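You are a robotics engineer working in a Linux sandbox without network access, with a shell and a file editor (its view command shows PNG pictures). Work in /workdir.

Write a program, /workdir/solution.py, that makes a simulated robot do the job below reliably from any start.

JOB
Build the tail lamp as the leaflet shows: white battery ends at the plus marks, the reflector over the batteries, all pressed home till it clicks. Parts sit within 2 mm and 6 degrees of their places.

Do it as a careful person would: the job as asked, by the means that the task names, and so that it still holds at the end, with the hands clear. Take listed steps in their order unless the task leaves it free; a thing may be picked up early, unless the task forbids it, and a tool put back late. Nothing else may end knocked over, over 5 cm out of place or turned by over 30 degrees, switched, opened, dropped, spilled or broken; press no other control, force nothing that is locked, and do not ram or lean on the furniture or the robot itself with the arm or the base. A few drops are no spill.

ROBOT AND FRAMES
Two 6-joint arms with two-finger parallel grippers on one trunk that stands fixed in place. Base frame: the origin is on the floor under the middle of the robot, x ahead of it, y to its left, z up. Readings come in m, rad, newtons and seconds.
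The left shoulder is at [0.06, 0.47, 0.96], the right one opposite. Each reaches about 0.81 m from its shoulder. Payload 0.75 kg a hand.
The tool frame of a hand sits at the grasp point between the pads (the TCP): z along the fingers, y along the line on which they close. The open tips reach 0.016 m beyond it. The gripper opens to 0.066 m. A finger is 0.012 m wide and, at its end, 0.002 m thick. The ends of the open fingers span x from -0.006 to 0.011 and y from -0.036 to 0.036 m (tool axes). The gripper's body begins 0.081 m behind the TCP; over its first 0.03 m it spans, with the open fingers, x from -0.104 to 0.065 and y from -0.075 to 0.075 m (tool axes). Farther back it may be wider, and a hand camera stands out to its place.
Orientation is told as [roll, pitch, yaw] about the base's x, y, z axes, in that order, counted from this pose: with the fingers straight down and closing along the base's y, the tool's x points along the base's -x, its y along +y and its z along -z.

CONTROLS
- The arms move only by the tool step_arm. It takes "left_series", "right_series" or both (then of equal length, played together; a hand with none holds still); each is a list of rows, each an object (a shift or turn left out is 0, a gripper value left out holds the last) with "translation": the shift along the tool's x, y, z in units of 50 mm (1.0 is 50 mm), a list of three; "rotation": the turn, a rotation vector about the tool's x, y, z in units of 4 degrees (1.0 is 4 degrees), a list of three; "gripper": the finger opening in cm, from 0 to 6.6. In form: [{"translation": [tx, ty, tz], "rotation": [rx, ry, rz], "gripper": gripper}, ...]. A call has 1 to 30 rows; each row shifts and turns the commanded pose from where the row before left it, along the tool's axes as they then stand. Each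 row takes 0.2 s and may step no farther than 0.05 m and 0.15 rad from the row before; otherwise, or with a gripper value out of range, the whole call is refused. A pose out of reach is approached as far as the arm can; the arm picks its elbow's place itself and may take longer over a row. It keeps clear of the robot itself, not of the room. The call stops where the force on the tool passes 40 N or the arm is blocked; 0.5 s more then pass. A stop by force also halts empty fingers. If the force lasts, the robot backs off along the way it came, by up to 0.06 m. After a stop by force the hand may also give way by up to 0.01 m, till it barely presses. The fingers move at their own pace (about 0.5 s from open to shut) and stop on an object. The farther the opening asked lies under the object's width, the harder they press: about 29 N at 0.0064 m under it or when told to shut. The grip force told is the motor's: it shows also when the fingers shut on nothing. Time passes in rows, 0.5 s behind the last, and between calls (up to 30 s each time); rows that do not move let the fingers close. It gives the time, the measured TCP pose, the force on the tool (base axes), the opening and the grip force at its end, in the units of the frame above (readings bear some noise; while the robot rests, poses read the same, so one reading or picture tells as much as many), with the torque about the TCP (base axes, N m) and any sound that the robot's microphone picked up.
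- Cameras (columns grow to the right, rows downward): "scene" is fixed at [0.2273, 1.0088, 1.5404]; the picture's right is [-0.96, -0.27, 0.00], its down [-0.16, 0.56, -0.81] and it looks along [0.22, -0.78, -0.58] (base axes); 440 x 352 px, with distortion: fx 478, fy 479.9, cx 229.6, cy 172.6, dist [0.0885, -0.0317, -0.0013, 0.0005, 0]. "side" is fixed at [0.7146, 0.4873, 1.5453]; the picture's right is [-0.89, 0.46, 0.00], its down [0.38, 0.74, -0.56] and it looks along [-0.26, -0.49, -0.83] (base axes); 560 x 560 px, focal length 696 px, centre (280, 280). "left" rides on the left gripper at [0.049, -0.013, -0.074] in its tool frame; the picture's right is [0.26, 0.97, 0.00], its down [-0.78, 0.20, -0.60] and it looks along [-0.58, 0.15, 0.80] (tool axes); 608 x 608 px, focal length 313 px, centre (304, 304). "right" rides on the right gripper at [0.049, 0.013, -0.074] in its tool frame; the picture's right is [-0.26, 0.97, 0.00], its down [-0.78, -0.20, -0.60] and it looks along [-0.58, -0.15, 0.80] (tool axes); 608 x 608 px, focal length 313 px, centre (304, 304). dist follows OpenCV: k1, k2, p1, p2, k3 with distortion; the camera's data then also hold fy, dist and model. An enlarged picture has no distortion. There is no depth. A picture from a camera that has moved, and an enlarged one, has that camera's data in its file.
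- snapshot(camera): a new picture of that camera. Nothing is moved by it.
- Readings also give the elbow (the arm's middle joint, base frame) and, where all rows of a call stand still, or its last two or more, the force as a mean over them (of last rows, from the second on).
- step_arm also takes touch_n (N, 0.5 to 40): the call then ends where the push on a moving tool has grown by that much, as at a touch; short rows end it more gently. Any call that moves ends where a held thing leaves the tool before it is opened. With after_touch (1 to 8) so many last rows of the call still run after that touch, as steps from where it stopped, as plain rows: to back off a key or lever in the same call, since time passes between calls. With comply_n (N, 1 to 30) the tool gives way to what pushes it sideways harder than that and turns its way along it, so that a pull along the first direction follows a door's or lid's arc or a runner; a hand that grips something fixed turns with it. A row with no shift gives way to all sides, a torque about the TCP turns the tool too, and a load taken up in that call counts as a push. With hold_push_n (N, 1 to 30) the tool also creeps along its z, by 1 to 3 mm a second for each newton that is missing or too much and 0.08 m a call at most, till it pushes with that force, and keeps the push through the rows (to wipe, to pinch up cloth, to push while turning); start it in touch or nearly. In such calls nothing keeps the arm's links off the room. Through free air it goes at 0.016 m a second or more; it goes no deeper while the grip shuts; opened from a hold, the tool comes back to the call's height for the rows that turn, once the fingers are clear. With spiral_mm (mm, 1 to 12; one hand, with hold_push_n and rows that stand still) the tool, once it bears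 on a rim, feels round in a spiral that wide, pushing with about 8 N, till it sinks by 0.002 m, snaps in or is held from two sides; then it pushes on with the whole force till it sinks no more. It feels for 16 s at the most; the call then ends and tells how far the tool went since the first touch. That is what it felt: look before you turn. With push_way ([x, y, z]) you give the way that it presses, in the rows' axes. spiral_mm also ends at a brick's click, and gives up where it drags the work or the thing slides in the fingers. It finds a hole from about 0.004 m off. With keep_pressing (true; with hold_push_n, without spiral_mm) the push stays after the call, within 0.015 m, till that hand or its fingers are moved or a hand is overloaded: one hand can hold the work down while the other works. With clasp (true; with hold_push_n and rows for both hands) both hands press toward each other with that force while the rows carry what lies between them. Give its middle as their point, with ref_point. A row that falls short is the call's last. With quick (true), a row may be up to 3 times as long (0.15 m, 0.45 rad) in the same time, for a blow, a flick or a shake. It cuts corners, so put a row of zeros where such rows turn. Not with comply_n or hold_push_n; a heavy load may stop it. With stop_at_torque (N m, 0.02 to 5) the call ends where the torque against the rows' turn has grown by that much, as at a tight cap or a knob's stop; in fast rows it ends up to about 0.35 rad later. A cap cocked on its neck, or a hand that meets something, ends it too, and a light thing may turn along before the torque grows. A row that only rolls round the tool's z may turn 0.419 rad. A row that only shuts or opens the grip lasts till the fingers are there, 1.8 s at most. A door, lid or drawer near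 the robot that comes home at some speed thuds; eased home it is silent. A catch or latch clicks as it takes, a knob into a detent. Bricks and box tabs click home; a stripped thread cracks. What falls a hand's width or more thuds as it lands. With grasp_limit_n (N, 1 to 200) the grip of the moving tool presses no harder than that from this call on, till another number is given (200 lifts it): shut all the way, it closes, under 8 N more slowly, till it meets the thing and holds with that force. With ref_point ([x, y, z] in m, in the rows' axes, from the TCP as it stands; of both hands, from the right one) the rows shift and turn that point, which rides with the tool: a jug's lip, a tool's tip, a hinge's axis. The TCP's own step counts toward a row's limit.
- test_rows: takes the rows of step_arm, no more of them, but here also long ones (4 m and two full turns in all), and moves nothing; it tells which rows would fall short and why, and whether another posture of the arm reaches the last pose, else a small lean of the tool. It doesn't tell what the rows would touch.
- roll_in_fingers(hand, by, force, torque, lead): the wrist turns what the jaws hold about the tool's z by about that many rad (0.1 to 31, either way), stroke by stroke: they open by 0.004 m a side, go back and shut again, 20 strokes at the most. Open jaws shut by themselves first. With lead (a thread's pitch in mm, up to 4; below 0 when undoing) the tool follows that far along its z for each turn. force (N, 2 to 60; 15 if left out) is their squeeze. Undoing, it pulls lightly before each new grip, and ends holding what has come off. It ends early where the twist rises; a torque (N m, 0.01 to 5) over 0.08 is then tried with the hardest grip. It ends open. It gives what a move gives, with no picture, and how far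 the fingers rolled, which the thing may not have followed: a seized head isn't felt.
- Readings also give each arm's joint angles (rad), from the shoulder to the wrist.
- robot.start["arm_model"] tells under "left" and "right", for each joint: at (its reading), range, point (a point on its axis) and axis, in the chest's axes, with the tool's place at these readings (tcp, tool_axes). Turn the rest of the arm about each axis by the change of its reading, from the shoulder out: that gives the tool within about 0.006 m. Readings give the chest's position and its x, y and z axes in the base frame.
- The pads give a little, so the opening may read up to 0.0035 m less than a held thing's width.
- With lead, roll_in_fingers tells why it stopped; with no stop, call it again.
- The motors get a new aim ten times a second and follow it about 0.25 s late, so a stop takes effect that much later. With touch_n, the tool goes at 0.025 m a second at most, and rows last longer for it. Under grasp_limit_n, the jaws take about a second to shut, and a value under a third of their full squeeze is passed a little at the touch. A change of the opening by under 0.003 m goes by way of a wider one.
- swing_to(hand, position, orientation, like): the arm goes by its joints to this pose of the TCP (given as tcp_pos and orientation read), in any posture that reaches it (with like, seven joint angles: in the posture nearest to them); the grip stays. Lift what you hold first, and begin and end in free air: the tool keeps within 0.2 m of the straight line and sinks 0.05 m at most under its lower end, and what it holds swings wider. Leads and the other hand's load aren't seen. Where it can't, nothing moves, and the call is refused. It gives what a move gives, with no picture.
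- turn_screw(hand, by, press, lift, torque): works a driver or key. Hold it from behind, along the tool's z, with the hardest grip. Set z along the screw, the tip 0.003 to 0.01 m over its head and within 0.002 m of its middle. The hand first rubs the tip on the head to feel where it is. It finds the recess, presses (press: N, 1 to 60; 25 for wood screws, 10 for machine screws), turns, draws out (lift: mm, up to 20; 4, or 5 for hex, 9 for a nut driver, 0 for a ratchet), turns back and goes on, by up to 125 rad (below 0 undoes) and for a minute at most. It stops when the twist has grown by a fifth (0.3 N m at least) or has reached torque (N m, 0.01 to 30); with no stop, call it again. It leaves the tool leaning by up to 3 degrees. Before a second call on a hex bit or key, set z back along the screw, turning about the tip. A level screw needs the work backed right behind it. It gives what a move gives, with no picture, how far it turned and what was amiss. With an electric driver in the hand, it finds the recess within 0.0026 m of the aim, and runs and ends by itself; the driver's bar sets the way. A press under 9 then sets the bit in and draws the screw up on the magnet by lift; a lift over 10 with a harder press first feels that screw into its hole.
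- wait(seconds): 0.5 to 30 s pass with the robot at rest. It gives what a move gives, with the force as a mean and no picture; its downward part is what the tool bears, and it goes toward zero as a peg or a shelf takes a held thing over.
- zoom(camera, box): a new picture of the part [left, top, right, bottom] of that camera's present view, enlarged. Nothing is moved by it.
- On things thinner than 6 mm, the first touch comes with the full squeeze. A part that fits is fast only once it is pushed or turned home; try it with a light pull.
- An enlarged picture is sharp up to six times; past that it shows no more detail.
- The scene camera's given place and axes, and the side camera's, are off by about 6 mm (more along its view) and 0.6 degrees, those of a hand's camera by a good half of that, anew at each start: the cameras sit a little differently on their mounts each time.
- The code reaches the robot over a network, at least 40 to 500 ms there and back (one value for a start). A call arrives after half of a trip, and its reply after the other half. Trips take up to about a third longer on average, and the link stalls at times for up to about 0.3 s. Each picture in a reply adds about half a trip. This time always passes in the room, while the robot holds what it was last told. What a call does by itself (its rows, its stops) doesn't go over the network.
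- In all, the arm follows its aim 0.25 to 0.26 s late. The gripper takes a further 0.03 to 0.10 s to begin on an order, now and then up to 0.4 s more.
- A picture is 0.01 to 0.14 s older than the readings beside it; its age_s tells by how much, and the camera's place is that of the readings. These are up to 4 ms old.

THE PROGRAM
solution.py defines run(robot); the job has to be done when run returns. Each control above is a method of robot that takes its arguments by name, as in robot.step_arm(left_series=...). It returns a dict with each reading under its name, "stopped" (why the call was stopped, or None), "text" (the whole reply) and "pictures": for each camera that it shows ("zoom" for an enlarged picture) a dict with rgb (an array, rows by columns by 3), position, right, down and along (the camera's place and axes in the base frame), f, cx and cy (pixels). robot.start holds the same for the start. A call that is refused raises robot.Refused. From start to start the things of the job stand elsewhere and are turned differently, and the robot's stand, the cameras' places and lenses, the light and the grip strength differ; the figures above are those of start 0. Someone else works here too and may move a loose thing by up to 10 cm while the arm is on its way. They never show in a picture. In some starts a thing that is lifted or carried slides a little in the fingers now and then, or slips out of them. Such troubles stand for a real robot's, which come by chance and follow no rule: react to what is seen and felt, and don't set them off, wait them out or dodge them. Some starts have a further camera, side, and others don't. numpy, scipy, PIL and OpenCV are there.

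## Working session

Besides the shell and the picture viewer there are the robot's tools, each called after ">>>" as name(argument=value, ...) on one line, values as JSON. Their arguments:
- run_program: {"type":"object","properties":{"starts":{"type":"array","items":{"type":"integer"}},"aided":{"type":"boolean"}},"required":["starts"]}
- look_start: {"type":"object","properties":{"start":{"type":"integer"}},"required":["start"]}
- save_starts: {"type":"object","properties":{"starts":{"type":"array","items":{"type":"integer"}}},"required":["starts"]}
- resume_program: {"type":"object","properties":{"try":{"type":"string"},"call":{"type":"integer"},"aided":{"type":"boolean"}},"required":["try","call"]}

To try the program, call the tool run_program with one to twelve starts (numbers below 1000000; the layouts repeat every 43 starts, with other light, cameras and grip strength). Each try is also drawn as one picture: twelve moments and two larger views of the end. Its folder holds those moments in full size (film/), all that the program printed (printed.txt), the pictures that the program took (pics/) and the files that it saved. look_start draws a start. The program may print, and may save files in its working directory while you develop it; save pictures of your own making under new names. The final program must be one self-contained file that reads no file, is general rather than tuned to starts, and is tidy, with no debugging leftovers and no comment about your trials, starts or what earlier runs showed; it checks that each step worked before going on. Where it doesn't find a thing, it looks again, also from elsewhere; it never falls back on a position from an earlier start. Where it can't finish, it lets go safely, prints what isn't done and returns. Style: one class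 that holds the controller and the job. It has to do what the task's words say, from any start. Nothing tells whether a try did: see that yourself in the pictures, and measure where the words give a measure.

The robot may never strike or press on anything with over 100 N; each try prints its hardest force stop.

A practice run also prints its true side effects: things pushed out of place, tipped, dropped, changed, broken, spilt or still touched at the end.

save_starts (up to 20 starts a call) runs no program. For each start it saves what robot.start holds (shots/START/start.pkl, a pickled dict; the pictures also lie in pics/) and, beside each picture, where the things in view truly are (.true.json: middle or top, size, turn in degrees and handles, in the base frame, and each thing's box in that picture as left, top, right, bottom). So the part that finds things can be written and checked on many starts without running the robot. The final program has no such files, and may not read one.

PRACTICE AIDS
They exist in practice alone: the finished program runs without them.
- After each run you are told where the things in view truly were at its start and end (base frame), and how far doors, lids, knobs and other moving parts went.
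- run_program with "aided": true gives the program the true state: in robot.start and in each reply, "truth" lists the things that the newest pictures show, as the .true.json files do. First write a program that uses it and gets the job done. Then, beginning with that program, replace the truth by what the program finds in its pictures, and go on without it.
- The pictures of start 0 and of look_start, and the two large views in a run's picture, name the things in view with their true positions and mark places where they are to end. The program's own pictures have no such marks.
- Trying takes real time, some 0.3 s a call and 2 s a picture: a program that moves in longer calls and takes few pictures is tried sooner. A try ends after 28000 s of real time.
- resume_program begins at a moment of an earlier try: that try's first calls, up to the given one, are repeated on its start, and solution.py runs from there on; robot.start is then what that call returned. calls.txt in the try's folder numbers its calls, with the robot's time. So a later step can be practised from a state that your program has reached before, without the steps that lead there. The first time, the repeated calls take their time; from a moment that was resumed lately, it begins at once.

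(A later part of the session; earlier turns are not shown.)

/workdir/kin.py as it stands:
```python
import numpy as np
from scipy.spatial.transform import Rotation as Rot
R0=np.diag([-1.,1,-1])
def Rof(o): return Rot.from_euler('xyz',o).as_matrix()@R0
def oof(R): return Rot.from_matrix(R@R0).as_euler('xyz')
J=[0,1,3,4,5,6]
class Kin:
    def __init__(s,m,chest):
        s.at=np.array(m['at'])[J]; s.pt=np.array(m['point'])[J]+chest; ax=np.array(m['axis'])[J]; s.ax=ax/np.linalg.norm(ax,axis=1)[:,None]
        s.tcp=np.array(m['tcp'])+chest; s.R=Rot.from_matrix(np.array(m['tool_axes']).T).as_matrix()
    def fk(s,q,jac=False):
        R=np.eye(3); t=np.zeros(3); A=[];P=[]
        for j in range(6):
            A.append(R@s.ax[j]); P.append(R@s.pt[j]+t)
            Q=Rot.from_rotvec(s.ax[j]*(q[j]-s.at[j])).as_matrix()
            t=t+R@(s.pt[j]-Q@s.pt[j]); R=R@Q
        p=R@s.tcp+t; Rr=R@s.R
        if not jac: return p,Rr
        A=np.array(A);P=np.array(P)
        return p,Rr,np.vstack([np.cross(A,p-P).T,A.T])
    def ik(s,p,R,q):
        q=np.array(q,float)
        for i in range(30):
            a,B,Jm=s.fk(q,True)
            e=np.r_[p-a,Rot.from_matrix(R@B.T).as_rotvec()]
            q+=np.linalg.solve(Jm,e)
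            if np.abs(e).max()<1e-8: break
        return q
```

```bash
cd /workdir; awk '/MOVE seal/{f=1} /MOVE reflector/{f=0} f' runs/022_start7/printed.txt | cut -c1-230 | head -170
```

```text
 216 MOVE seal left x0 yaw180 lean-0 heel0 w58 from (510 205 757.8 -94°) to None clock 502.5
 219   sight base far True 0.50/1445[-0.9  0.6 -1.3  0.1  0.3  0. ] 0.50/1445[-3.6 -1.2 -1.3  0.   0.5  2.1] (362 6 737.7 -103°)
 221   sight seal far True 0.68/672[-0.7  0.9  0.1  0.   0.2  0.2] 0.68/672[ 0.3 -0.   0.1  0.1  0.3  0.9] (511 205 757.7 -94°)
 223   sight seal near True 0.64/655[-0.5  0.   0.3 -0.1 -0.1  0. ] (511 206 757.9 -94°)
 227    home True 4 [ 0.9 -0.   0.1 -0.2 -0.2  0.3] q3 1.25
 228       tip [510.2 207.4 757.5] F [-9.1  5.1  1.5]
 229    grip 0.0 -> 57.1
 231   held 0.55/632[-1.9 -0.   0.6 -1.1  0.4 -0.2] width 57.1
 233   cmp 0.59/632[ 0.1  0.   0.  -0.1 -0.   0. ] 0.49/1258[-0.1 -0.1 -0.4 -0.1  0.1  0. ] REL [-1.3  2.4 26.1  0.7  0.3 -0.1]
 235    home True 1 [ 1.1  0.   1.8  0.4 -0.4 -0.3] q3 0.85
 236   cmp 0.62/632[-0.  -0.  -0.   0.1  0.   0. ] 0.48/1143[-0.   0.7 -0.4 -0.1 -0.4  0.5] REL [ 1.8  1.9 12.  -3.9  2.7 -0.1]
 239    home True 3 [-0.3  0.3  0.  -0.1 -0.1 -0. ] q3 0.87
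 240   cmp 0.63/632[-0. -0.  0. -0.  0.  0.] 0.48/1147[ 0.2 -0.1  0.4 -0.1 -0.  -0. ] REL [ 2.7  2.5 13.  -3.6  2.   0.1]
 241       rel [-0.4  0.9  8.  -4.3  2.6  0.1] F [-5.6  8.   1.7] want [ 0.  10.2  0.   0.   0.   0. ] got [-2.6  8.4  1.1  1.4  5.5 -3.2]
 241    home True 1 [ 1.8  0.4 -0.7  0.5 -0.7 -0.1] q3 0.87
 242       rel [-2.1 -1.2  8.2 -4.8  3.1  0.2] F [ 2.  -2.5 -1.5] want [ 1.6  0.   0.   0.  13.6  0. ] got [ 0.3 -0.   0.1  0.4 11.6  1.3]
 243       rel [-2.4 -1.8  5.9 -5.1  3.2  0.2] F [-4.6  6.6  5.1] want [ 0.  10.7  0.   0.   0.   0. ] got [-0.4  7.2 -6.1  2.1  5.  -0.8]
 244       rel [-2.3 -1.3  5.4  0.4 -0.1  0.1] F [  7.8 -10.4  -0.7] want [   8.9 -101.1  222.4  -24.2 -222.5   14.8] got [   9.7 -103.2  206.8  -28.3 -211.6   18.5]
 245   cmp 0.55/630[-0.1 -0.1  0.1  0.3  1.1 -0.1] 0.46/1083[-1.4 -0.3 -0.1  0.1  0.1  0.1] REL [ 1.3  0.2  5.6  0.7  0.9 -0.1]
 245   lowered [1.3 0.2 5.6]
 247   cmp 0.62/630[ 0.   0.1 -0.  -0.4  0.4  0.1] 0.44/1325[-0.4 -0.5  0.  -0.2 -0.  -0.1] REL [ 0.6 -0.5 20.1  0.2  1.6  0.1]
 249    home True 1 [-0.   0.7  1.2  0.1 -0.2  0.2] q3 0.94
 250   cmp 0.63/630[ 0.   0.   0.  -0.   0.1  0. ] 0.49/1119[ 0.2  0.1  0.1 -0.   0.   0. ] REL [ 2.7  1.8 12.1 -3.8  2.1 -0.1]
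 251       rel [-0.1 -0.9  6.7 -4.7  2.9 -0.1] F [-7.6 11.1  1.6] want [0.  8.8 0.  0.  0.  0. ] got [-0.3 10.8 -1.6  0.2  9.7  0.1]
 251    home True 1 [ 1.4  2.2  0.7  0.9 -1.   0.2] q3 0.93
 252       rel [-1.5 -1.9  9.1 -5.2  3.3 -0.2] F [-0.2  0.2  0.6] want [-1.2  0.   0.   0.  10.9  0. ] got [-0.9  0.5 -8.9  0.8 20.1 -2.2]
 253       rel [-2.7 -2.6  5.4 -5.7  3.9 -0.2] F [-7.2 11.4  6. ] want [ 0.  12.3  0.   0.   0.   0. ] got [ -0.5  14.1 -14.3  -0.4  13.4   0.2]
 254       rel [-4.7 -2.8  2.  -0.2  0.1 -0.3] F [  7.8 -11.1  -2.3] want [   8.1 -108.7  236.3  -20.5 -244.5   15.1] got [   5.3 -104.7  220.5  -19.2 -230.3    7. ]
 255   cmp 0.37/630[-0.  -0.1  0.1 -0.1 -1.1  0.1] 0.37/648[ 3.4 -0.2 -0.5 -0.2 -4.2  0.2] 0.48/1223[ 0.8  0.  -0.   0.1 -0.1 -0.3] REL [-0.7 -0.   2.  -0.2  0.2  0. ]
 255   lowered [-0.7 -0.   2. ]
 256    bear 10 z 743.5 [-4.5  7.2 13.7]
 258   seat_seen 0.45/1254[-2.3 -2.1 -0.  -0.1  0.3 -0.2] 0.58/175[ 0.9 -0.6  0.6  1.   0.4  0. ] 0.71/170[-0.5 -0.5 -2.1 -0.7  0.4  0. ] 0.46/274[-0.3 -0.2 -2.4  0.9 -0.8  0.1] 0.51/176[ 0.9 -0.6  0.4  0.2  0.2  0. ] OFF [ 0.9 -0
 260    grip 64.0 -> 63.8
 261       tip [357.5  18.4 762.1] F [-0.4  0.9 -4.5]
 263   seat_seen 0.51/1242[ 0.4  0.5  0.1  0.  -0.1 -0.1] 0.74/213[-0.5 -0.4  0.4  0.3  0.2  0.1] 0.74/213[-0.5 -0.4 -2.6  0.1  0.2  0.1] 0.71/218[-0.5 -0.3 -4.9 -2.2  0.2  0.2] 0.72/212[-0.5 -0.3  0.2  0.1  0.1  0.1] OFF [-0.5 -0
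 263  FIT_IN None seated True clock 619.2
 263 MOVE lens right x0 yaw0 lean8 heel0 w58 from (479 -116 737.7 -135°) to None clock 619.2
 266   sight base far True 0.46/1864[ 1.4  0.5  1.9 -0.1  0.3  0.1] 0.46/1865[ 2.6 -0.2  1.9 -0.5  0.4  2.1] (358 15 739.5 -103°)
 268   sight lens far True 0.58/637[ 0.4 -0.3 -0.1  0.  -0.2  0.1] 0.58/637[ 1.8 -0.3 -0.1 -0.2 -0.3 -0.2] (479 -116 737.7 -135°)
 270   sight lens near True 0.54/645[ 0.  -0.4  0.1 -0.4  0.3  0.1] (479 -116 737.8 -135°)
 271    home True 1 [-0.3  0.5 -0.6 -0.2  0.5 -0. ] q3 1.24
 272       tip [ 478.1 -114.1  754.8] F [0.3 0.7 3.7]
 273    grip 0.0 -> 57.4
 275   held 0.52/638[-0.   0.1  0.3 -0.  -0.3 -0.1] width 57.4
 277   cmp 0.50/637[ 0.   0.  -0.1 -0.   0.  -0. ] 0.34/230[ 0.3  0.3  0.   0.   0.1 -0.5] REL [-0.9 -2.  21.6  0.1 -0.1  0.6]
 288    home False 10 [ 1.9  0.1 -2.5 -0.2 -0.1 -0.1] q3 1.01
 289   cmp 0.51/638[-0.2  0.  -0.1  0.   0.   0. ] 0.06/227[-0.2  1.4  0.  -0.   0.  -0.4] 0.29/228[-4.1  2.5 -0.   0.1  0.1 -2.1] REL [-0.5 -0.8 11.8 -2.1 -1.1  2.2]
 294    home True 5 [ 0.  -0.3 -1.1  0.1  0.2  0.2] q3 0.98
 295   cmp 0.50/637[ 0.3 -0.   0.1 -0.   0.  -0. ] 0.32/228[ 0.   0.2  0.  -0.   0.  -0.2] REL [-2.2  1.8 10.6 -2.4 -1.3  0. ]
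 296       rel [-2.1  1.4  5.7 -2.5 -1.5  0. ] F [-1.7 -2.3  1.5] want [ 0.  10.9  0.   0.   0.   0. ] got [ 0.5 11.  -4.7  0.6 -2.3 -0.1]
 297       rel [-4.1  2.   7.  -2.4 -1.1  0. ] F [ 0.5 -1.   1.8] want [0.  2.4 0.  0.  0.  0. ] got [ 0.2 -0.2 -4.1 -0.4 -2.8  0.2]
 298       rel [-4.8  2.   6.1 -2.4 -1.1  0. ] F [-2.4 -4.3  2. ] want [0.  4.9 0.  0.  0.  0. ] got [ 0.2  4.1 -4.9  0.5  0.4  0. ]
 299       rel [-5.7  2.5  5.7 -2.2 -1.   0.1] F [-3.9 -6.8  1.3] want [0.  3.3 0.  0.  0.  0. ] got [ 0.7  2.5 -3.6 -2.7 -1.5  0.5]
 300       rel [-6.5  2.5  5.4 -2.2 -1.   0.2] F [ -8.  -10.9   2.7] want [0.  2.7 0.  0.  0.  0. ] got [ 0.7  4.1 -7.1 -0.9  3.  -0.4]
 301       rel [-6.6  2.5  5.5 -2.2 -1.1  0.1] F [ -6.9 -10.    2. ] want [0.  2.2 0.  0.  0.  0. ] got [ 0.2  1.3 -2.9 -0.3  2.7  2.3]
 302       rel [-8.4  2.8  7.5 -2.1 -0.6  0. ] F [-0.2 -0.6  1.9] want [0.  2.3 0.  0.  0.  0. ] got [-0.1 -4.1  1.7  1.4 -6.3 -0.5]
 302    home False 7 [ 7.5 -1.6 -3.4 -0.2 -0.5 -0.1] q3 0.95
 303       rel [ 0.9 -1.6  8.  -2.9 -3.2  0.4] F [-6.3 -8.6 -1. ] want [ 1.3  0.   0.   0.  43.4  0. ] got [ 2.4  1.7 -7.5 -1.5 52.8  0.8]
 304       rel [-0.7 -1.4  6.4 -2.9 -2.9  0.3] F [ -6.5 -11.    4.8] want [ 0.  12.4  0.   0.   0.   0. ] got [-0.1  5.9 -6.   1.6 -3.3  0.5]
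 305       rel [-1.4 -1.5  4.   0.4  0.7 -0.1] F [ 8.5 11.4 -0.7] want [  15.8  -59.3  144.   -35.5 -150.5   24.9] got [  16.5  -66.1  144.   -40.2 -157.1   29.5]
 306   cmp 0.52/636[-0.1 -0.   0.  -0.1  0.  -0. ] 0.27/238[ 1.   1.6 -0.2 -0.1 -0.  -0.8] 0.27/238[ 1.   1.6 -0.2 -0.  -0.  -0.8] REL [-1.  -1.6  4.3  0.4  0.7  0.6]
 306   lowered [-1.  -1.6  4.3]
 308   cmp 0.50/636[ 0.  -0.   0.  -0.  -0.1 -0. ] 0.30/239[ 0.1  0.2  0.2  0.  -0.  -0.1] REL [-1.1 -2.  16.1  0.2  0.8  0.3]
 312    home True 3 [ 0.5  0.4 -0.8 -0.  -0.3 -0.2] q3 0.99
 313   cmp 0.50/637[ 0.   0.  -0.   0.   0.1  0. ] 0.31/228[-1.1 -1.4 -0.1  0.1  0.   1.5] REL [-1.9  2.8 10.3 -2.3 -0.8 -1.3]
 318    home True 5 [-0.2  0.6 -0.7  0.2  0.2  0.1] q3 0.97
 319   cmp 0.50/637[-0.3  0.  -0.1  0.1 -0.   0. ] 0.30/228[-2.7  1.9  0.1 -0.1 -0.1 -1. ] REL [ 0.1 -0.8 10.  -2.3 -1.3  0.9]
 324    home True 5 [-0.6 -0.5 -0.4 -0.3  0.2  0.1] q3 0.95
 325   cmp 0.49/637[ 0.3 -0.   0.1 -0.   0.1 -0. ] 0.32/228[-0.7  0.5 -0.  -0.1  0.  -1. ] REL [-1.   1.5  9.9 -1.9 -1.3  0.9]
 326    home True 1 [-0.8  0.5  0.3 -0.1  0.1  0.1] q3 0.94
 327   cmp 0.49/636[ 0. -0.  0. -0. -0.  0.] 0.32/228[ 0.2  0.2 -0.1 -0.   0.  -0.1] REL [-1.9  0.9  9.3 -2.2 -1.2 -0.1]
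 328       rel [-0.9  0.6  6.2 -2.3 -1.5 -0.1] F [-6.4 -8.3  2.3] want [0.  8.5 0.  0.  0.  0. ] got [ 0.1  4.7  1.3 -0.3 -1.5  1. ]
 329       rel [-1.4  0.9  6.1 -2.2 -1.4 -0.1] F [-5.3 -7.9  2.2] want [0.  3.2 0.  0.  0.  0. ] got [-0.2  0.9 -1.3  0.2 -1.6 -0.2]
 330       rel [-2.1  0.1  5.6 -2.5 -1.1 -0.3] F [-5.6 -8.4  2.6] want [0.  3.1 0.  0.  0.  0. ] got [-0.5  0.   2.3  5.9 -5.1 -0.3]
 331       rel [-3.4 -0.   5.1 -2.5 -0.6 -0.4] F [-1.7 -2.5  3.3] want [0.  2.1 0.  0.  0.  0. ] got [ -0.3  -3.    8.3   4.  -14.2   0.4]
 332       rel [-2.7 -0.4  5.3 -2.5 -0.5 -0.4] F [-5.2 -6.8  3. ] want [0.  1.4 0.  0.  0.  0. ] got [ 0.3 -5.3 10.1  0.3 -6.4 -0.2]
 333       rel [-0.6 -1.3  4.2 -2.7 -0.7 -0.5] F [ -7.  -11.3   1.2] want [0.  1.7 0.  0.  0.  0. ] got [-0.3 -3.7 11.2  2.  -2.9 -0.4]
 333    home True 6 [-0.2  2.4  0.2  0.4 -0.4  0.5] q3 0.98
 334       rel [ 0.9 -2.   3.9 -2.9 -1.1 -0.4] F [ 0.4  2.5 -0.9] want [-0.9  0.   0.   0.  11.   0. ] got [-0.   0.3 -0.1  1.3  6.9 -1.6]
 335       rel [ 0.2 -1.7  3.7 -2.8 -0.9 -0.4] F [-3.4 -3.3  3.6] want [0.  5.3 0.  0.  0.  0. ] got [-0.2  0.1  0.8  0.3 -4.7 -0.3]
 336       rel [-0.1 -1.   4.1  0.2  1.  -0.3] F [ 6.9 11.1 -0.4] want [ 19.1 -29.6  72.5 -47.7 -72.6  25.2] got [ 16.  -40.6  81.5 -45.5 -87.8  25.9]
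 337   cmp 0.52/637[ 0.1  0.   0.  -0.  -0.1 -0. ] 0.27/237[ 2.1  0.5 -0.   0.  -0.  -0.1] 0.27/237[ 2.1  0.6 -0.   0.  -0.  -0.1] REL [-2.  -0.5  4.1  0.1  0.9 -0.2]
 337   lowered [-2.  -0.5  4.1]
 339   cmp 0.51/637[-0. -0. -0. -0. -0. -0.] 0.30/238[ 0.2  0.  -0.1  0.1  0.   0.1] REL [-0.5 -1.2 14.5 -0.   0.5 -0.3]
 341    home True 1 [ 0.2 -0.3  0.   0.3 -0.3  0.1] q3 0.98
 342   cmp 0.50/636[ 0.  0. -0.  0.  0.  0.] 0.33/228[ 0.   0.1  0.2 -0.  -0.  -0.3] REL [-1.7  1.6  9.2 -2.5 -0.8  0.1]
 343       rel [-1.1  1.3  5.6 -2.5 -1.   0.1] F [-2.7 -2.3  3.2] want [0.  8.4 0.  0.  0.  0. ] got [ 0.3  5.4  1.8  0.  -4.4 -0.6]
 344       rel [-1.9  1.7  5.4 -2.3 -0.6  0. ] F [-0.1  0.1  3.2] want [0.  2.3 0.  0.  0.  0. ] got [  0.3  -2.4   5.9  -1.1 -10.6   1.9]
 345       rel [-2.8  1.9  5.  -2.2 -0.3 -0.1] F [-5.1 -5.2  2.6] want [0.  1.9 0.  0.  0.  0. ] got [ 0.9 -1.2  4.1 -2.  -8.7  3. ]
 346       rel [-4.   2.3  4.9 -2.   0.1 -0.2] F [2.1 2.7 2.9] want [0.  1.3 0.  0.  0.  0. ] got [ -0.   -2.8   6.5   0.4 -12.5   0.5]
 347       rel [-3.3  2.4  5.  -1.9  0.2 -0.2] F [-6.6 -9.3  1.6] want [0.  1.3 0.  0.  0.  0. ] got [ 0.2 -3.6  6.8 -1.7 -3.8  0.3]
 348       rel [-3.7  2.9  5.2 -1.7  0.3 -0.2] F [-5.2 -7.9  3.2] want [0.  1.5 0.  0.  0.  0. ] got [ 0.7 -0.9  1.6 -3.9 -4.1  2.2]
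 349       rel [-4.8  2.8  5.3 -1.7  0.5 -0.2] F [-1.9 -4.5  1.2] want [0.  1.7 0.  0.  0.  0. ] got [ 0.3  0.6 -1.5  0.9 -2.5  0.4]
 349    home False 7 [ 5.  -1.8 -1.2 -0.6 -1.6  0.2] q3 1.00
 350       rel [ 0.5  0.5  5.5 -2.2 -0.8 -0.3] F [ 2.1  3.2 -0.1] want [ 3.5  0.   0.   0.  35.9  0. ] got [-0.  -1.5  0.6  2.6 25.2  1.6]
 351       rel [-1.   0.2  5.1 -2.2 -0.5 -0.3] F [1.6 1.  4.5] want [0.  8.1 0.  0.  0.  0. ] got [ 1.2  0.8  0.4  0.3 -7.5  0.2]
 352       rel [-2.4 -1.2  3.8  0.2  0.3 -0.3] F [ 8.3 10.7 -0.7] want [ 15.6 -17.   52.4 -38.8 -54.4  23.1] got [ 18.3 -16.2  37.4 -42.7 -46.8  33.4]
 353   cmp 0.50/636[-0.  -0.   0.  -0.   0.1 -0. ] 0.28/236[ 5.5  0.3  0.   0.   0.  -0.6] 0.28/236[ 5.5  0.4  0.   0.1  0.  -0.6] REL [-4.5 -0.6  3.8  0.1  0.4  0.3]
 353   lowered [-5.5 -0.4  3.8]
 355   cmp 0.49/636[-0. -0. -0. -0. -0.  0.] 0.31/230[-0.1  0.  -0.2  0.   0.1 -0. ] REL [-4.2 -0.7 15.9  0.1  0.1 -0. ]
 356    home True 1 [ 1.2  1.7  0.1 -0.1  0.   0.2] q3 1.05
 361    home True 4 [-0.7  0.3  1.   0.   0.2  0.4] q3 0.98
 362   cmp 0.50/636[-0.  0. -0.  0.  0. -0.] 0.33/228[-1.9  0.6  0.2 -0.1 -0.1 -0.7] REL [-0.9  0.8  8.2 -2.2 -1.2  0.3]
 363    home True 1 [-0.2 -0.5  0.1 -0.3 -0.   0.1] q3 0.96
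 364   cmp 0.49/636[ 0.  0. -0.  0.  0. -0.] 0.08/227[1.1 0.  0.  0.  0.  0.5] 0.32/228[-4.9 -0.7  0.  -0.   0.1  1.3] REL [ 1.7  2.9  9.3 -1.9 -1.2 -1.4]
 366    home True 2 [-0.6 -0.1 -0.1  0.1  0.   0.1] q3 0.92
 367   cmp 0.49/636[ 0. -0.  0. -0. -0.  0.] 0.34/227[ 0.5  0.1 -0.3 -0.   0.   0. ] REL [-3.3  1.9  9.8 -2.4 -1.2 -0.2]
 368       rel [-3.3  1.9  6.6 -2.4 -1.3 -0.2] F [0.1 1.6 2.7] want [0.  9.4 0.  0.  0.  0. ] got [ 0.2  5.   1.2 -0.4 -6.1 -0.1]
 369       rel [-3.6  2.4  5.4 -2.2 -1.  -0.2] F [-2.5 -2.   2.6] want [0. 4. 0. 0. 0. 0.] got [-0.2 -0.2  4.9 -1.  -8.6 -0.2]
 370       rel [-5.4  3.3  6.5 -2.  -0.6 -0.2] F [-0.1  0.   2.2] want [0. 2. 0. 0. 0. 0.] got [ 0.1 -0.9 -1.5 -1.9 -5.5  0.3]
 371       rel [-5.9  3.6  5.8 -2.  -0.6 -0.2] F [-2.9 -4.9  2. ] want [0.  3.9 0.  0.  0.  0. ] got [-0.1  2.7 -2.9 -0.7 -0.7  0.1]
 372       rel [-6.6  4.   5.2 -1.9 -0.3 -0.2] F [-2.4 -4.5  2.7] want [0.  2.8 0.  0.  0.  0. ] got [-0.1 -0.2  3.   0.  -7.5 -0.3]
 373       rel [-8.   5.   6.9 -1.6 -0.1 -0.1] F [-0.8 -1.9  1.9] want [0.  1.8 0.  0.  0.  0. ] got [ 0.2 -0.4 -5.1 -3.6  0.7  0.1]
 374       rel [-7.   4.7  5.7 -1.7 -0.5 -0.1] F [ -7.7 -10.1   2. ] want [0.  4.8 0.  0.  0.  0. ] got [-0.1  3.8 -3.9  0.2  6.5  0. ]
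 374    home False 7 [ 5.1 -3.2 -1.6 -0.5 -0.7  0.1] q3 0.91
 375       rel [-0.5  2.1  6.4 -2.2 -2.2  0.2] F [1.8 1.5 1.1] want [ 5.8  0.   0.   0.  37.4  0. ] got [ 1.5  0.3 -5.1 -1.9 36.4 -0.2]
 376       rel [-1.2  2.3  6.3 -2.  -2.2  0.3] F [-4.3 -6.5  4.1] want [0.  9.5 0.  0.  0.  0. ] got [ 0.5  1.1 -1.7 -1.6 -1.4 -0.9]
 377       rel [-2.4  2.7  6.4  0.2  0.4  0.3] F [ 6.9 10.7  0.5] want [  11.8  -45.2  115.   -26.  -116.6   19.3] got [  10.8  -48.3   98.9  -27.8 -105.1   13.7]
 378   cmp 0.51/636[ 0.1 -0.   0.  -0.1 -0.1 -0. ] 0.04/234[ 0.2 -2.  -0.3  0.   0.1  0.3] 0.29/227[ 6.2 -3.9  0.1  0.   0.1  0.3] REL [-7.2  4.1  6.3  0.1  0.2  0. ]
 378   lowered [-6.1  3.9  6.3]
 380   cmp 0.48/636[-0.  -0.  -0.  -0.1 -0.  -0. ] 0.33/227[ 0.1  0.2 -0.  -0.  -0.  -0.2] REL [-5.8  4.5 17.8  0.3 -0.1  0.3]
 381    home True 1 [-0.4 -0.4 -1.1  0.3  0.3 -0.1] q3 1.04
 386    home True 4 [-0.3 -0.3 -0.4  0.   0.1  0. ] q3 0.98
 387   cmp 0.51/636[-0.   0.  -0.   0.1  0.   0. ] 0.33/228[-0.4 -0.7 -0.   0.  -0.   0.5] REL [-1.8  2.7  9.8 -2.2 -1.2 -0.5]
 388    home True 1 [ 0.7 -0.1 -0.6 -0.2 -0.2  0.1] q3 0.98
 389   cmp 0.51/636[-0.  0. -0.  0.  0.  0.] 0.33/228[ 0.1  0.2  0.  -0.  -0.   0. ] REL [-3.3  1.6 10.  -2.  -0.9 -0.2]
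 390       rel [-2.4  1.   4.9 -2.2 -1.2 -0.1] F [-1.  -2.4  1.4] want [0.  9.8 0.  0.  0.  0. ] got [-0.3  8.6  0.9  2.9 -4.5 -3.6]
 391       rel [-2.5  0.7  2.8 -2.2 -1.  -0.1] F [1.4 2.9 2. ] want [0. 1. 0. 0. 0. 0.] got [ 0.3  1.5  4.6  0.5 -8.1  0.2]
 392       rel [-3.5  1.1  3.7 -2.1 -0.6 -0.2] F [0.6 3.1 1.3] want [ 0.  -2.6  0.   0.   0.   0. ] got [-0.5 -4.1  5.3  1.5 -8.4  0.1]
 392    home True 3 [ 2.7  0.1  0.5 -0.1 -0.5  0.2] q3 0.99
 393       rel [ 0.5  1.2  3.1 -2.5 -1.4 -0.4] F [ 7.9 10.1  0.5] want [ 1.3  0.   0.   0.  26.3  0. ] got [-3.  -0.8  3.   2.  12.8 -0.6]
 394       rel [-0.7  1.   2.6 -2.6 -1.1 -0.4] F [0.4 1.4 2.7] want [0. 4. 0. 0. 0. 0.] got [-0.   0.1  2.1  3.1 -7.7 -1.1]
 395       rel [1.  0.6 1.3 0.  0.3 0.3] F [ 8.4 11.3 -2.6] want [ 17.  -32.3  74.6 -41.9 -73.8  21.7] got [ 14.4 -37.3  80.4 -38.5 -79.9  11.9]
 396   cmp 0.50/637[-0.  0. -0.  0. -0. -0.] 0.24/235[-0.5 -0.2  0.1  0.  -0.1  0. ] 0.24/235[-0.5 -0.2  0.1  0.  -0.1  0. ] REL [ 0.5  0.2  1.3 -0.   0.4  0.3]
 396   lowered [0.5 0.2 1.3]
      [call 397 heard snap stopped None ]
 397    bear 6 z 746.5 [1.1 1.6 8.3]
 400    grip 64.0 -> 64.3
 401       tip [361.7  18.7 783.8] F [ 0.8  2.5 -4.8]
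 402  FIT_IN None seated True clock 986.0
```

```bash
cd /workdir; nproc; ls runs/022_start7 | grep -v '^d0' | head -20; sed -n 286,300p runs/022_start7/calls.txt | cut -c1-600; ls runs/022_start7/pics | wc -l; python3 -c "import mujoco" 2>&1 | tail -1; head -c 1500 an2.py
```

```text
2
calls.txt
film
film.png
pics
printed.txt
solution.py
286 683.2 s step_arm
287 685.9 s step_arm
288 687.6 s step_arm
289 687.8 s zoom
290 692.4 s step_arm
291 694.4 s step_arm
292 696.2 s step_arm
293 699.6 s step_arm
294 701.9 s step_arm
295 702.0 s zoom
296 704.5 s step_arm
297 708.3 s step_arm
298 712.6 s step_arm
299 716.6 s step_arm
300 720.6 s step_arm
270
import pickle,numpy as np
from kin import *
np.set_printoptions(precision=2,suppress=True,linewidth=200)
m,log=pickle.load(open('runs/005_start16/log.pkl','rb'))
K=Kin(m['left'],np.array([0,0,0.96]))
E=[];T=[]
for tag,P,R,r in log:
    q=np.array(r['left_joint angles'])[J]
    c=K.ik(P,R,q)
    q2=K.ik(np.array(r['left_tcp_pos']),Rof(r['left_orientation']),q); q2=(q+q2)/2
    p,Rr,Jm=K.fk(q,True)
    E.append(c-q2); T.append(Jm.T@np.r_[r['left_force'],r['left_wrist_torque']])
E=np.array(E);T=np.array(T)
for j in range(6):
    a,b=np.polyfit(E[:,j],T[:,j],1)
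    print(j,'kp',-a,'centre',-b/a*1e3,'res',np.std(T[:,j]-a*E[:,j]-b),'range',T[:,j].min(),T[:,j].max(),np.percentile(E[:,j],[3,97])*1e3)
for e,t in list(zip(E,T))[:40]: print(e*1e3,t)
print('-----')
F=np.array([r['left_force'] for _,_,_,r in log]);W=np.array([r['left_wrist_torque'] for _,_,_,r in log])
A=np.c_[E,np.ones(len(E))]
M=np.linalg.lstsq(A,np.c_[F,W],rcond=None)[0]
print(M.T); print((A@M-np.c_[F,W]).std(0))
print(Jm)
print(Jm.T@M[:6].T)
kp=np.array([43,265,227,10.4,37.1,10.4])
print('exact',-np.linalg.inv(Jm.T)@np.diag(kp))
print('pos',-np.linalg.pinv(Jm[:3].T)@np.diag(kp))
```

```bash
cd /workdir; ls runs/*/*.pkl | head -20; for f in exp/e1.py exp/e2.py exp/e3.py; do echo "## $f"; cat $f | cut -c1-220; done | head -100; tail -40 runs/005_start16/solution.py | cut -c1-200
```

```text
runs/005_start16/log.pkl
runs/006_start16/views.pkl
runs/007_start16/views.pkl
runs/008_start11/log.pkl
runs/009_start11/log.pkl
runs/014_start16/ck_0a.pkl
runs/014_start16/ck_0b.pkl
runs/014_start16/ck_1a.pkl
runs/014_start16/ck_1b.pkl
runs/014_start16/ck_2a.pkl
runs/014_start16/ck_2b.pkl
runs/014_start16/ck_3a.pkl
runs/014_start16/ck_3b.pkl
runs/014_start16/ck_4a.pkl
runs/014_start16/ck_4b.pkl
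runs/014_start16/ck_5a.pkl
runs/014_start16/ck_5b.pkl
runs/014_start16/ck_6a.pkl
runs/014_start16/ck_6b.pkl
runs/016_start0/survey.pkl
## exp/e1.py
import pickle
def run(robot):
    s=robot.start; h='left'
    ch=chain_of(s['arm_model'][h],frame(np.array(s['chest axes']).T,s['chest position']))
    def read(r):
        T=frame(Rotation.from_euler('xyz',r[h+'_orientation']).as_matrix()@TOOL_DOWN,r[h+'_tcp_pos'])
        q=np.array(r[h+'_joint angles'])[JOINTS]; F,J=forward(ch,q); w=np.array([15,15,15,1,1,1.])[:,None]
        return q+np.linalg.lstsq(np.vstack([J*w,np.eye(6)]),np.r_[gap(T,F)*w[:,0],np.zeros(6)],rcond=None)[0]
    robot.swing_to(hand='right',position=[0.25,-0.4,1.0],orientation=[0,0,0])
    r=robot.swing_to(hand=h,position=[0.36,0.03,0.86],orientation=[0,0,0])
    c=inverse(ch,frame(TOOL_DOWN,[0.36,0.03,0.86])); c0=c.copy(); log=[]
    def go(c1,tag,n=1,rest=1):
        nonlocal c
        rows=[]; T=forward(ch,c)[0]
        for t in np.arange(1,n+1)/n:
            N=forward(ch,c+(c1-c)*t)[0]; d=twist(inv(T)@N); T=N
            rows.append(dict(translation=list(d[:3]/.05),rotation=list(d[3:]/(4*DEG))))
        r=robot.step_arm(left_series=rows+[{}]*rest); c=c1.copy(); q=read(r); log.append((tag,c.copy(),q,r['clock'],r['stopped'])); return q
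    def wait(t):
        r=robot.wait(seconds=t); log.append(('wait',c.copy(),read(r),r['clock'],None))
    sg=np.array([1,1,-1,1,1,1.])
    go(c0-.04*sg,'back',2); wait(1); wait(3)
    go(c0,'fwd',2); wait(1); wait(3)
    for k in range(8): go(c+.0004*sg,'tiny')
    for k in range(4): go(c+.001*sg,'small')
    for k in range(3): go(c+.004*sg,'mid')
    for k in range(16): go(c-.0025*sg,'rev')
    wait(5)
    for k in range(3):
        go(c+.035*sg,'jump+'); go(c-.035*sg,'jump-')
    for k in range(2):
        go(c+.035*sg,'slow+',8); go(c-.035*sg,'slow-',8)
    for j in range(6):
        go(c+.035*sg*np.eye(6)[j],f'one{j}+'); go(c-.035*sg*np.eye(6)[j],f'one{j}-')
    pickle.dump(log,open('log.pkl','wb'))
    np.set_printoptions(precision=1,suppress=True,linewidth=200,floatmode='fixed')
    q0=log[0][2]
    for t,cc,q,ck,st in log: print('%6s'%t,' '.join('%6.1f'%x for x in (cc-q)*1e3),' | ',' '.join('%6.1f'%x for x in(q-q0)*1e3),st or ''); q0=q
## exp/e2.py
import pickle
def run(robot):
    s=robot.start; h='left'
    ch=chain_of(s['arm_model'][h],frame(np.array(s['chest axes']).T,s['chest position']))
    def read(r):
        T=frame(Rotation.from_euler('xyz',r[h+'_orientation']).as_matrix()@TOOL_DOWN,r[h+'_tcp_pos'])
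        q=np.array(r[h+'_joint angles'])[JOINTS]; F,J=forward(ch,q); w=np.array([15,15,15,1,1,1.])[:,None]
        return q+np.linalg.lstsq(np.vstack([J*w,np.eye(6)]),np.r_[gap(T,F)*w[:,0],np.zeros(6)],rcond=None)[0]
    robot.swing_to(hand='right',position=[0.25,-0.4,1.0],orientation=[0,0,0])
    r=robot.swing_to(hand=h,position=[0.36,0.03,0.86],orientation=[0,0,0])
    c=inverse(ch,frame(TOOL_DOWN,[0.36,0.03,0.86])); c0=c.copy(); log=[]
    def go(c1,tag,n=1,rest=1):
        nonlocal c
        rows=[]; T=forward(ch,c)[0]
        for t in np.arange(1,n+1)/n:
            N=forward(ch,c+(c1-c)*t)[0]; d=twist(inv(T)@N); T=N
            rows.append(dict(translation=list(d[:3]/.05),rotation=list(d[3:]/(4*DEG))))
        r=robot.step_arm(left_series=rows+[{}]*rest); c=c1.copy(); q=read(r); log.append((tag,c.copy(),q,forward(ch,q)[1].T@np.r_[r.get(h+'_mean force',r[h+'_force']),r[h+'_wrist_torque']],r['stopped'])); return q
    def wait(t):
        r=robot.wait(seconds=t); log.append(('wait',c.copy(),read(r),r['clock'],None))
    E=np.eye(6)
    go(c0-.04*E[4],'back',2); go(c0,'fwd',4)
    for j,st,n in((4,.002,10),(4,-.002,14),(3,.002,10),(3,-.002,12),(0,.001,12),(1,.003,16),(2,.003,12)):
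        for k in range(n): go(c+st*E[j],f'j{j}',1,4)
    pickle.dump(log,open('log.pkl','wb'))
    np.set_printoptions(precision=1,suppress=True,linewidth=200,floatmode='fixed')
    q0=log[0][2]
    for t,cc,q,ck,st in log: print('%6s'%t,' '.join('%6.1f'%x for x in (cc-q)*1e3),' | ',' '.join('%6.1f'%x for x in(q-q0)*1e3),' | ',' '.join('%5.2f'%x for x in ck),st or ''); q0=q
## exp/e3.py
def run(robot):
    b=LampBuilder(robot); L,R=b.arms; P=truth_parts(robot.start); base=[p for p in P if p.name=='base'][0]
    b.travel(R,pinch(250,-400,950,np.pi)); b.travel(L,pinch(300,300,900,np.pi)); print(b.find_fingertips(L),L.eye[:3,3]/MM)
    for k,(z,yaw,lean) in enumerate([(110,0,0),(70,0,15),(70,180,0),(70,90,0),(35,0,10)]):
        try: b.travel(L,base.spot.pose@pinch(0,0,z,yaw*DEG+np.pi,lean*DEG))
        except OutOfReach: print('oor'); continue
        f,d=sight(b,L,base,doubt(12,8,3,4) if k<2 else doubt(3,3,1,1),16 if k<2 else 3,'base'); print(round(f.score,2),f.count,d); b.record(L,base,f)
        print('  err',L.errors[:6]/DEG,b.table,L.leads*1e3)
    q0=L.q.copy(); c0=L.aim.copy(); c0[3:]=q0[3:]; rng=np.random.default_rng(0); W=np.array([0,0,0,1,1,1.])
    for mode in'ABCD':
        out=[]
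        for k in range(14):
            g=c0+W*rng.uniform(-4e-3,4e-3,6); s=np.sign(g-L.q)*W; qb=L.q.copy()
            if mode=='A': aims=[np.where(W,L.q+.012*s,g),g]
            if mode=='B': aims=[g-.018*s]*2+[g]
            if mode=='C': aims=[g-.03*s]*2+[g-t*s for t in(.024,.018,.012,.006,0)]
            if mode=='D': aims=[g+a*s for a in(.02,-.017,.014,-.011,.008,-.005,0)]
            b.drive(L,aims); out.append(np.r_[((g-L.q)*s)[3:],(L.q-qb)[:3]]*1e3)
            if mode=='B':
                f,d=sight(b,L,base,doubt(1,1,.5,.5)); print('   vis',round(f.score,2),d,(L.q-q0)*1e3)
        out=np.array(out); print(mode,'mean',out.mean(0),'sd',out.std(0)); print(out[:,:3].T)
import numpy as np, cv2, pickle
from scipy.spatial.transform import Rotation as Rot
R0=np.diag([-1.,1,-1])
def Rof(o): return Rot.from_euler('xyz',o).as_matrix()@R0
def oof(R): return Rot.from_matrix(R@R0).as_euler('xyz')
def run(robot):
    s=robot.start
    log=[]
    h='left'
    robot.swing_to(hand='right',position=[0.25,-0.35,1.05],orientation=[0,0,0])
    P=np.array([0.36,0.09,0.84]); R=Rof([0,0,0])
    r=robot.swing_to(hand=h,position=list(P),orientation=[0,0,0])
    def rec(tag,r):
        log.append((tag,P.copy(),R.copy(),{k:v for k,v in r.items() if k not in('pictures','truth','text')}))
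        print(tag,np.round((P-[0.36,0.09,0.84])*1e3,1),np.round((np.array(r[h+'_tcp_pos'])-[0.36,0.09,0.84])*1e3,1),r[h+'_orientation'],r[h+'_joint angles'],r[h+'_force'])
    rec('sw',r)
    for i in range(3):
        r=robot.wait(seconds=1); rec('wait',r)
    for ax in range(3):
        for d in [2]*6+[-2]*12+[2]*6:
            v=np.zeros(3); v[ax]=d*1e-3
            r=robot.step_arm(left_series=[{'translation':list(R.T@v/0.05)}]); P=P+v; rec(f'ax{ax}',r)
    for ax in range(3):
        for d in [1]*4+[-1]*8+[1]*4:
            v=np.zeros(3); v[ax]=np.radians(d*0.7)
            r=robot.step_arm(left_series=[{'rotation':list(R.T@v/np.radians(4))}]); R=Rot.from_rotvec(v).as_matrix()@R; rec(f'rot{ax}',r)
    pickle.dump((s['arm_model'],log),open('log.pkl','wb'))
```

```bash
cd /workdir; cat kin.py; python3 an2.py | head -60
```

```text
import numpy as np
from scipy.spatial.transform import Rotation as Rot
R0=np.diag([-1.,1,-1])
def Rof(o): return Rot.from_euler('xyz',o).as_matrix()@R0
def oof(R): return Rot.from_matrix(R@R0).as_euler('xyz')
J=[0,1,3,4,5,6]
class Kin:
    def __init__(s,m,chest):
        s.at=np.array(m['at'])[J]; s.pt=np.array(m['point'])[J]+chest; ax=np.array(m['axis'])[J]; s.ax=ax/np.linalg.norm(ax,axis=1)[:,None]
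        s.tcp=np.array(m['tcp'])+chest; s.R=Rot.from_matrix(np.array(m['tool_axes']).T).as_matrix()
    def fk(s,q,jac=False):
        R=np.eye(3); t=np.zeros(3); A=[];P=[]
        for j in range(6):
            A.append(R@s.ax[j]); P.append(R@s.pt[j]+t)
            Q=Rot.from_rotvec(s.ax[j]*(q[j]-s.at[j])).as_matrix()
            t=t+R@(s.pt[j]-Q@s.pt[j]); R=R@Q
        p=R@s.tcp+t; Rr=R@s.R
        if not jac: return p,Rr
        A=np.array(A);P=np.array(P)
        return p,Rr,np.vstack([np.cross(A,p-P).T,A.T])
    def ik(s,p,R,q):
        q=np.array(q,float)
        for i in range(30):
            a,B,Jm=s.fk(q,True)
            e=np.r_[p-a,Rot.from_matrix(R@B.T).as_rotvec()]
            q+=np.linalg.solve(Jm,e)
            if np.abs(e).max()<1e-8: break
        return q
0 kp 36.172430183794255 centre -0.25476496877487764 res 0.25389497318540727 range -0.7551013174362251 0.7473290649814287 [-7.65  7.62]
1 kp -1.512254687655903 centre -181.45695867291025 res 0.7978388730392242 range -1.8370852614009767 1.7029708997026958 [-35.87  -6.92]
2 kp 271.31289327262454 centre -7.529629458124337 res 1.0484761264175395 range -3.6308182053739895 3.5337099267099403 [-20.09   3.23]
3 kp -8.168124340483322 centre -0.5211623397192964 res 0.14689845866105908 range -0.3615197220935817 0.28587274839281823 [-6.55  4.96]
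4 kp -91.53117288065579 centre -0.712928232090785 res 1.3789733823048362 range -2.525947963030499 2.0700330229126913 [-7.43  6.85]
5 kp 9.661888664592404 centre 0.6784145003925331 res 0.038668809428962836 range -0.12652029641913992 0.13043969455122975 [-8.69  9.57]
[-1.59 -7.06 -8.78  0.18 -6.54  7.49] [-0.24 -0.45  1.09 -0.11  1.02 -0.06]
[ -1.5  -10.18  -9.41   0.86  -4.07   5.78] [-0.31 -0.35  1.56 -0.13  1.36 -0.05]
[ -1.55 -10.59  -7.85   0.86  -4.22   5.73] [ 0.08  0.36  1.92  0.01  1.34 -0.03]
[ -1.53 -11.81  -7.46   0.86  -4.39   5.75] [ 0.03 -0.01  1.59 -0.04  1.22 -0.08]
[ -4.96  -8.76 -13.43   0.67  -3.37   2.42] [-0.14  0.96  2.99 -0.06  1.73 -0.01]
[ -7.59 -10.74 -13.78   0.69  -2.54  -0.21] [0.23 1.05 3.29 0.08 1.96 0.01]
[ -7.66 -10.17 -13.82   0.67  -3.07  -3.77] [0.31 0.78 3.14 0.19 1.95 0.09]
[ -7.3   -8.96 -13.54   0.72  -3.55  -3.93] [0.15 1.14 3.37 0.14 1.99 0.1 ]
[ -5.27  -9.09 -13.91   0.8   -3.05  -1.93] [0.14 0.92 3.09 0.16 1.86 0.13]
[ -4.69  -9.94 -13.82   0.14  -1.03  -2.06] [0.55 0.45 3.01 0.27 2.03 0.08]
[ -1.45 -14.22  -6.     0.15  -4.56   1.18] [-0.34  0.47  1.8  -0.04  1.13  0.04]
[  1.37 -18.32   1.47   1.    -7.3    3.6 ] [-0.14 -0.64 -1.16 -0.04 -0.53 -0.02]
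[  4.61 -21.78   4.18   1.    -6.05   6.84] [-0.76 -0.65 -2.23 -0.33 -1.35 -0.05]
[  8.06 -25.86   1.71   0.69  -5.31   8.97] [-0.5  -0.54 -2.46 -0.22 -1.58 -0.04]
[  7.42 -29.28   2.53   0.54  -4.93   8.89] [-0.14 -0.16 -2.23 -0.14 -1.53 -0.11]
[  7.19 -33.88   2.33   0.8   -5.71   7.11] [-0.18  0.05 -2.9  -0.1  -2.11 -0.05]
[  6.92 -36.8    2.97   0.73  -3.94   7.36] [ 0.02 -0.32 -3.01 -0.09 -2.05 -0.12]
[  4.91 -34.18   0.51   0.97  -4.99   5.24] [-0.05 -0.33 -3.31 -0.11 -2.23 -0.07]
[  4.69 -35.42  -0.35   0.9   -2.4    5.06] [ 0.03  0.39 -2.7  -0.01 -2.11 -0.04]
[  4.89 -35.88   0.36   0.84  -4.16   5.29] [-0.12  0.02 -3.04 -0.13 -2.17 -0.08]
[  5.7  -35.87   1.01   0.47  -1.92   7.26] [-0.32  0.06 -2.93 -0.19 -2.11 -0.07]
[  6.19 -35.93   2.21   0.96  -2.55   7.  ] [-0.34 -0.17 -2.96 -0.17 -2.03 -0.08]
[  2.84 -32.08  -5.73   0.96   0.54   3.65] [-0.08  0.12 -2.22 -0.08 -1.65 -0.06]
[ -0.46 -27.55 -11.93   0.75   1.31   0.47] [-0.17  1.32  0.84 -0.07  0.02  0.01]
[ -3.7  -23.06 -17.53   0.75   1.42  -2.76] [0.31 1.2  1.69 0.2  0.68 0.1 ]
[ -7.08 -19.96 -19.87   0.42   1.56  -4.49] [-0.2   1.63  2.52 -0.01  1.12  0.07]
[ -8.61 -16.16 -15.84   0.69  -2.86  -4.17] [0.17 0.8  2.43 0.1  1.4  0.05]
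[ -8.41 -12.75 -10.04   1.22  -5.06  -4.77] [0.37 0.81 2.81 0.23 1.68 0.1 ]
[ -8.02 -17.28  -0.83   1.44  -6.34  -5.5 ] [ 0.13 -0.41 -0.6   0.16 -0.23  0.09]
[ -4.95 -22.32   3.31   0.64  -7.06  -2.55] [ 0.02 -1.11 -2.38  0.07 -1.24  0.08]
[ -6.42 -26.65   2.6    0.94  -4.61  -3.15] [ 0.4  -0.29 -2.35  0.23 -1.52  0.09]
[ -6.72 -31.12   2.29   1.16  -3.62  -3.03] [ 0.46  0.11 -2.29  0.28 -1.66  0.08]
[ -5.97 -33.61   1.66   1.29  -5.49  -3.81] [ 0.36  0.1  -2.9   0.29 -2.08  0.12]
[ -5.42 -34.8    3.21   1.37  -5.86  -2.8 ] [ 0.45 -0.07 -3.1   0.27 -2.17  0.12]
[ -2.65 -29.64  -5.89   1.37  -2.91  -0.04] [ 0.26  1.01 -0.51  0.1  -0.85  0.03]
[ -0.01 -23.88 -14.27   1.37   0.7    2.6 ] [-0.11  1.7   1.57 -0.03  0.38 -0.  ]
[  2.54 -19.73 -15.43   1.1    0.31   5.27] [-0.52  1.27  2.29 -0.22  1.09 -0.05]
[  4.87 -14.87 -14.48   1.75  -0.58   5.76] [-0.47  0.91  2.56 -0.21  1.44 -0.09]
[  6.28 -10.68 -12.13   0.74  -3.26   6.63] [-0.25  0.99  3.02 -0.18  1.83 -0.09]
[  5.4   -8.32 -14.06   0.86  -0.79   5.69] [ 0.06  0.95  3.08 -0.09  1.83 -0.09]
-----
[[  89.79 -212.82  480.22  -26.31  332.44   -4.17   -0.03]
 [  15.3   274.18 -614.44   88.26 -440.64   51.54    0.05]
 [  -8.58  219.84  121.72  -18.7    38.49   -6.95    4.88]
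 [  -0.19    1.21    7.41    5.97   -0.53   -0.18    0.09]
 [   0.52    0.63    5.39   -5.46   -2.16    0.89    0.05]
 [  -3.04   -0.08    0.93   -8.72   -0.12   -9.7     0.01]]
[1.05 1.25 0.56 0.05 0.04 0.03]
[[-0.38 -0.08 -0.21 -0.14 -0.12  0.  ]
 [-0.3   0.1   0.27 -0.11  0.16  0.  ]
 [-0.   -0.48 -0.26  0.    0.    0.  ]
 [ 0.    0.79  0.79 -0.54  0.79  0.01]
 [ 0.    0.62  0.62  0.69  0.62 -0.01]
 [-1.    0.   -0.    0.47 -0.    1.  ]]
```

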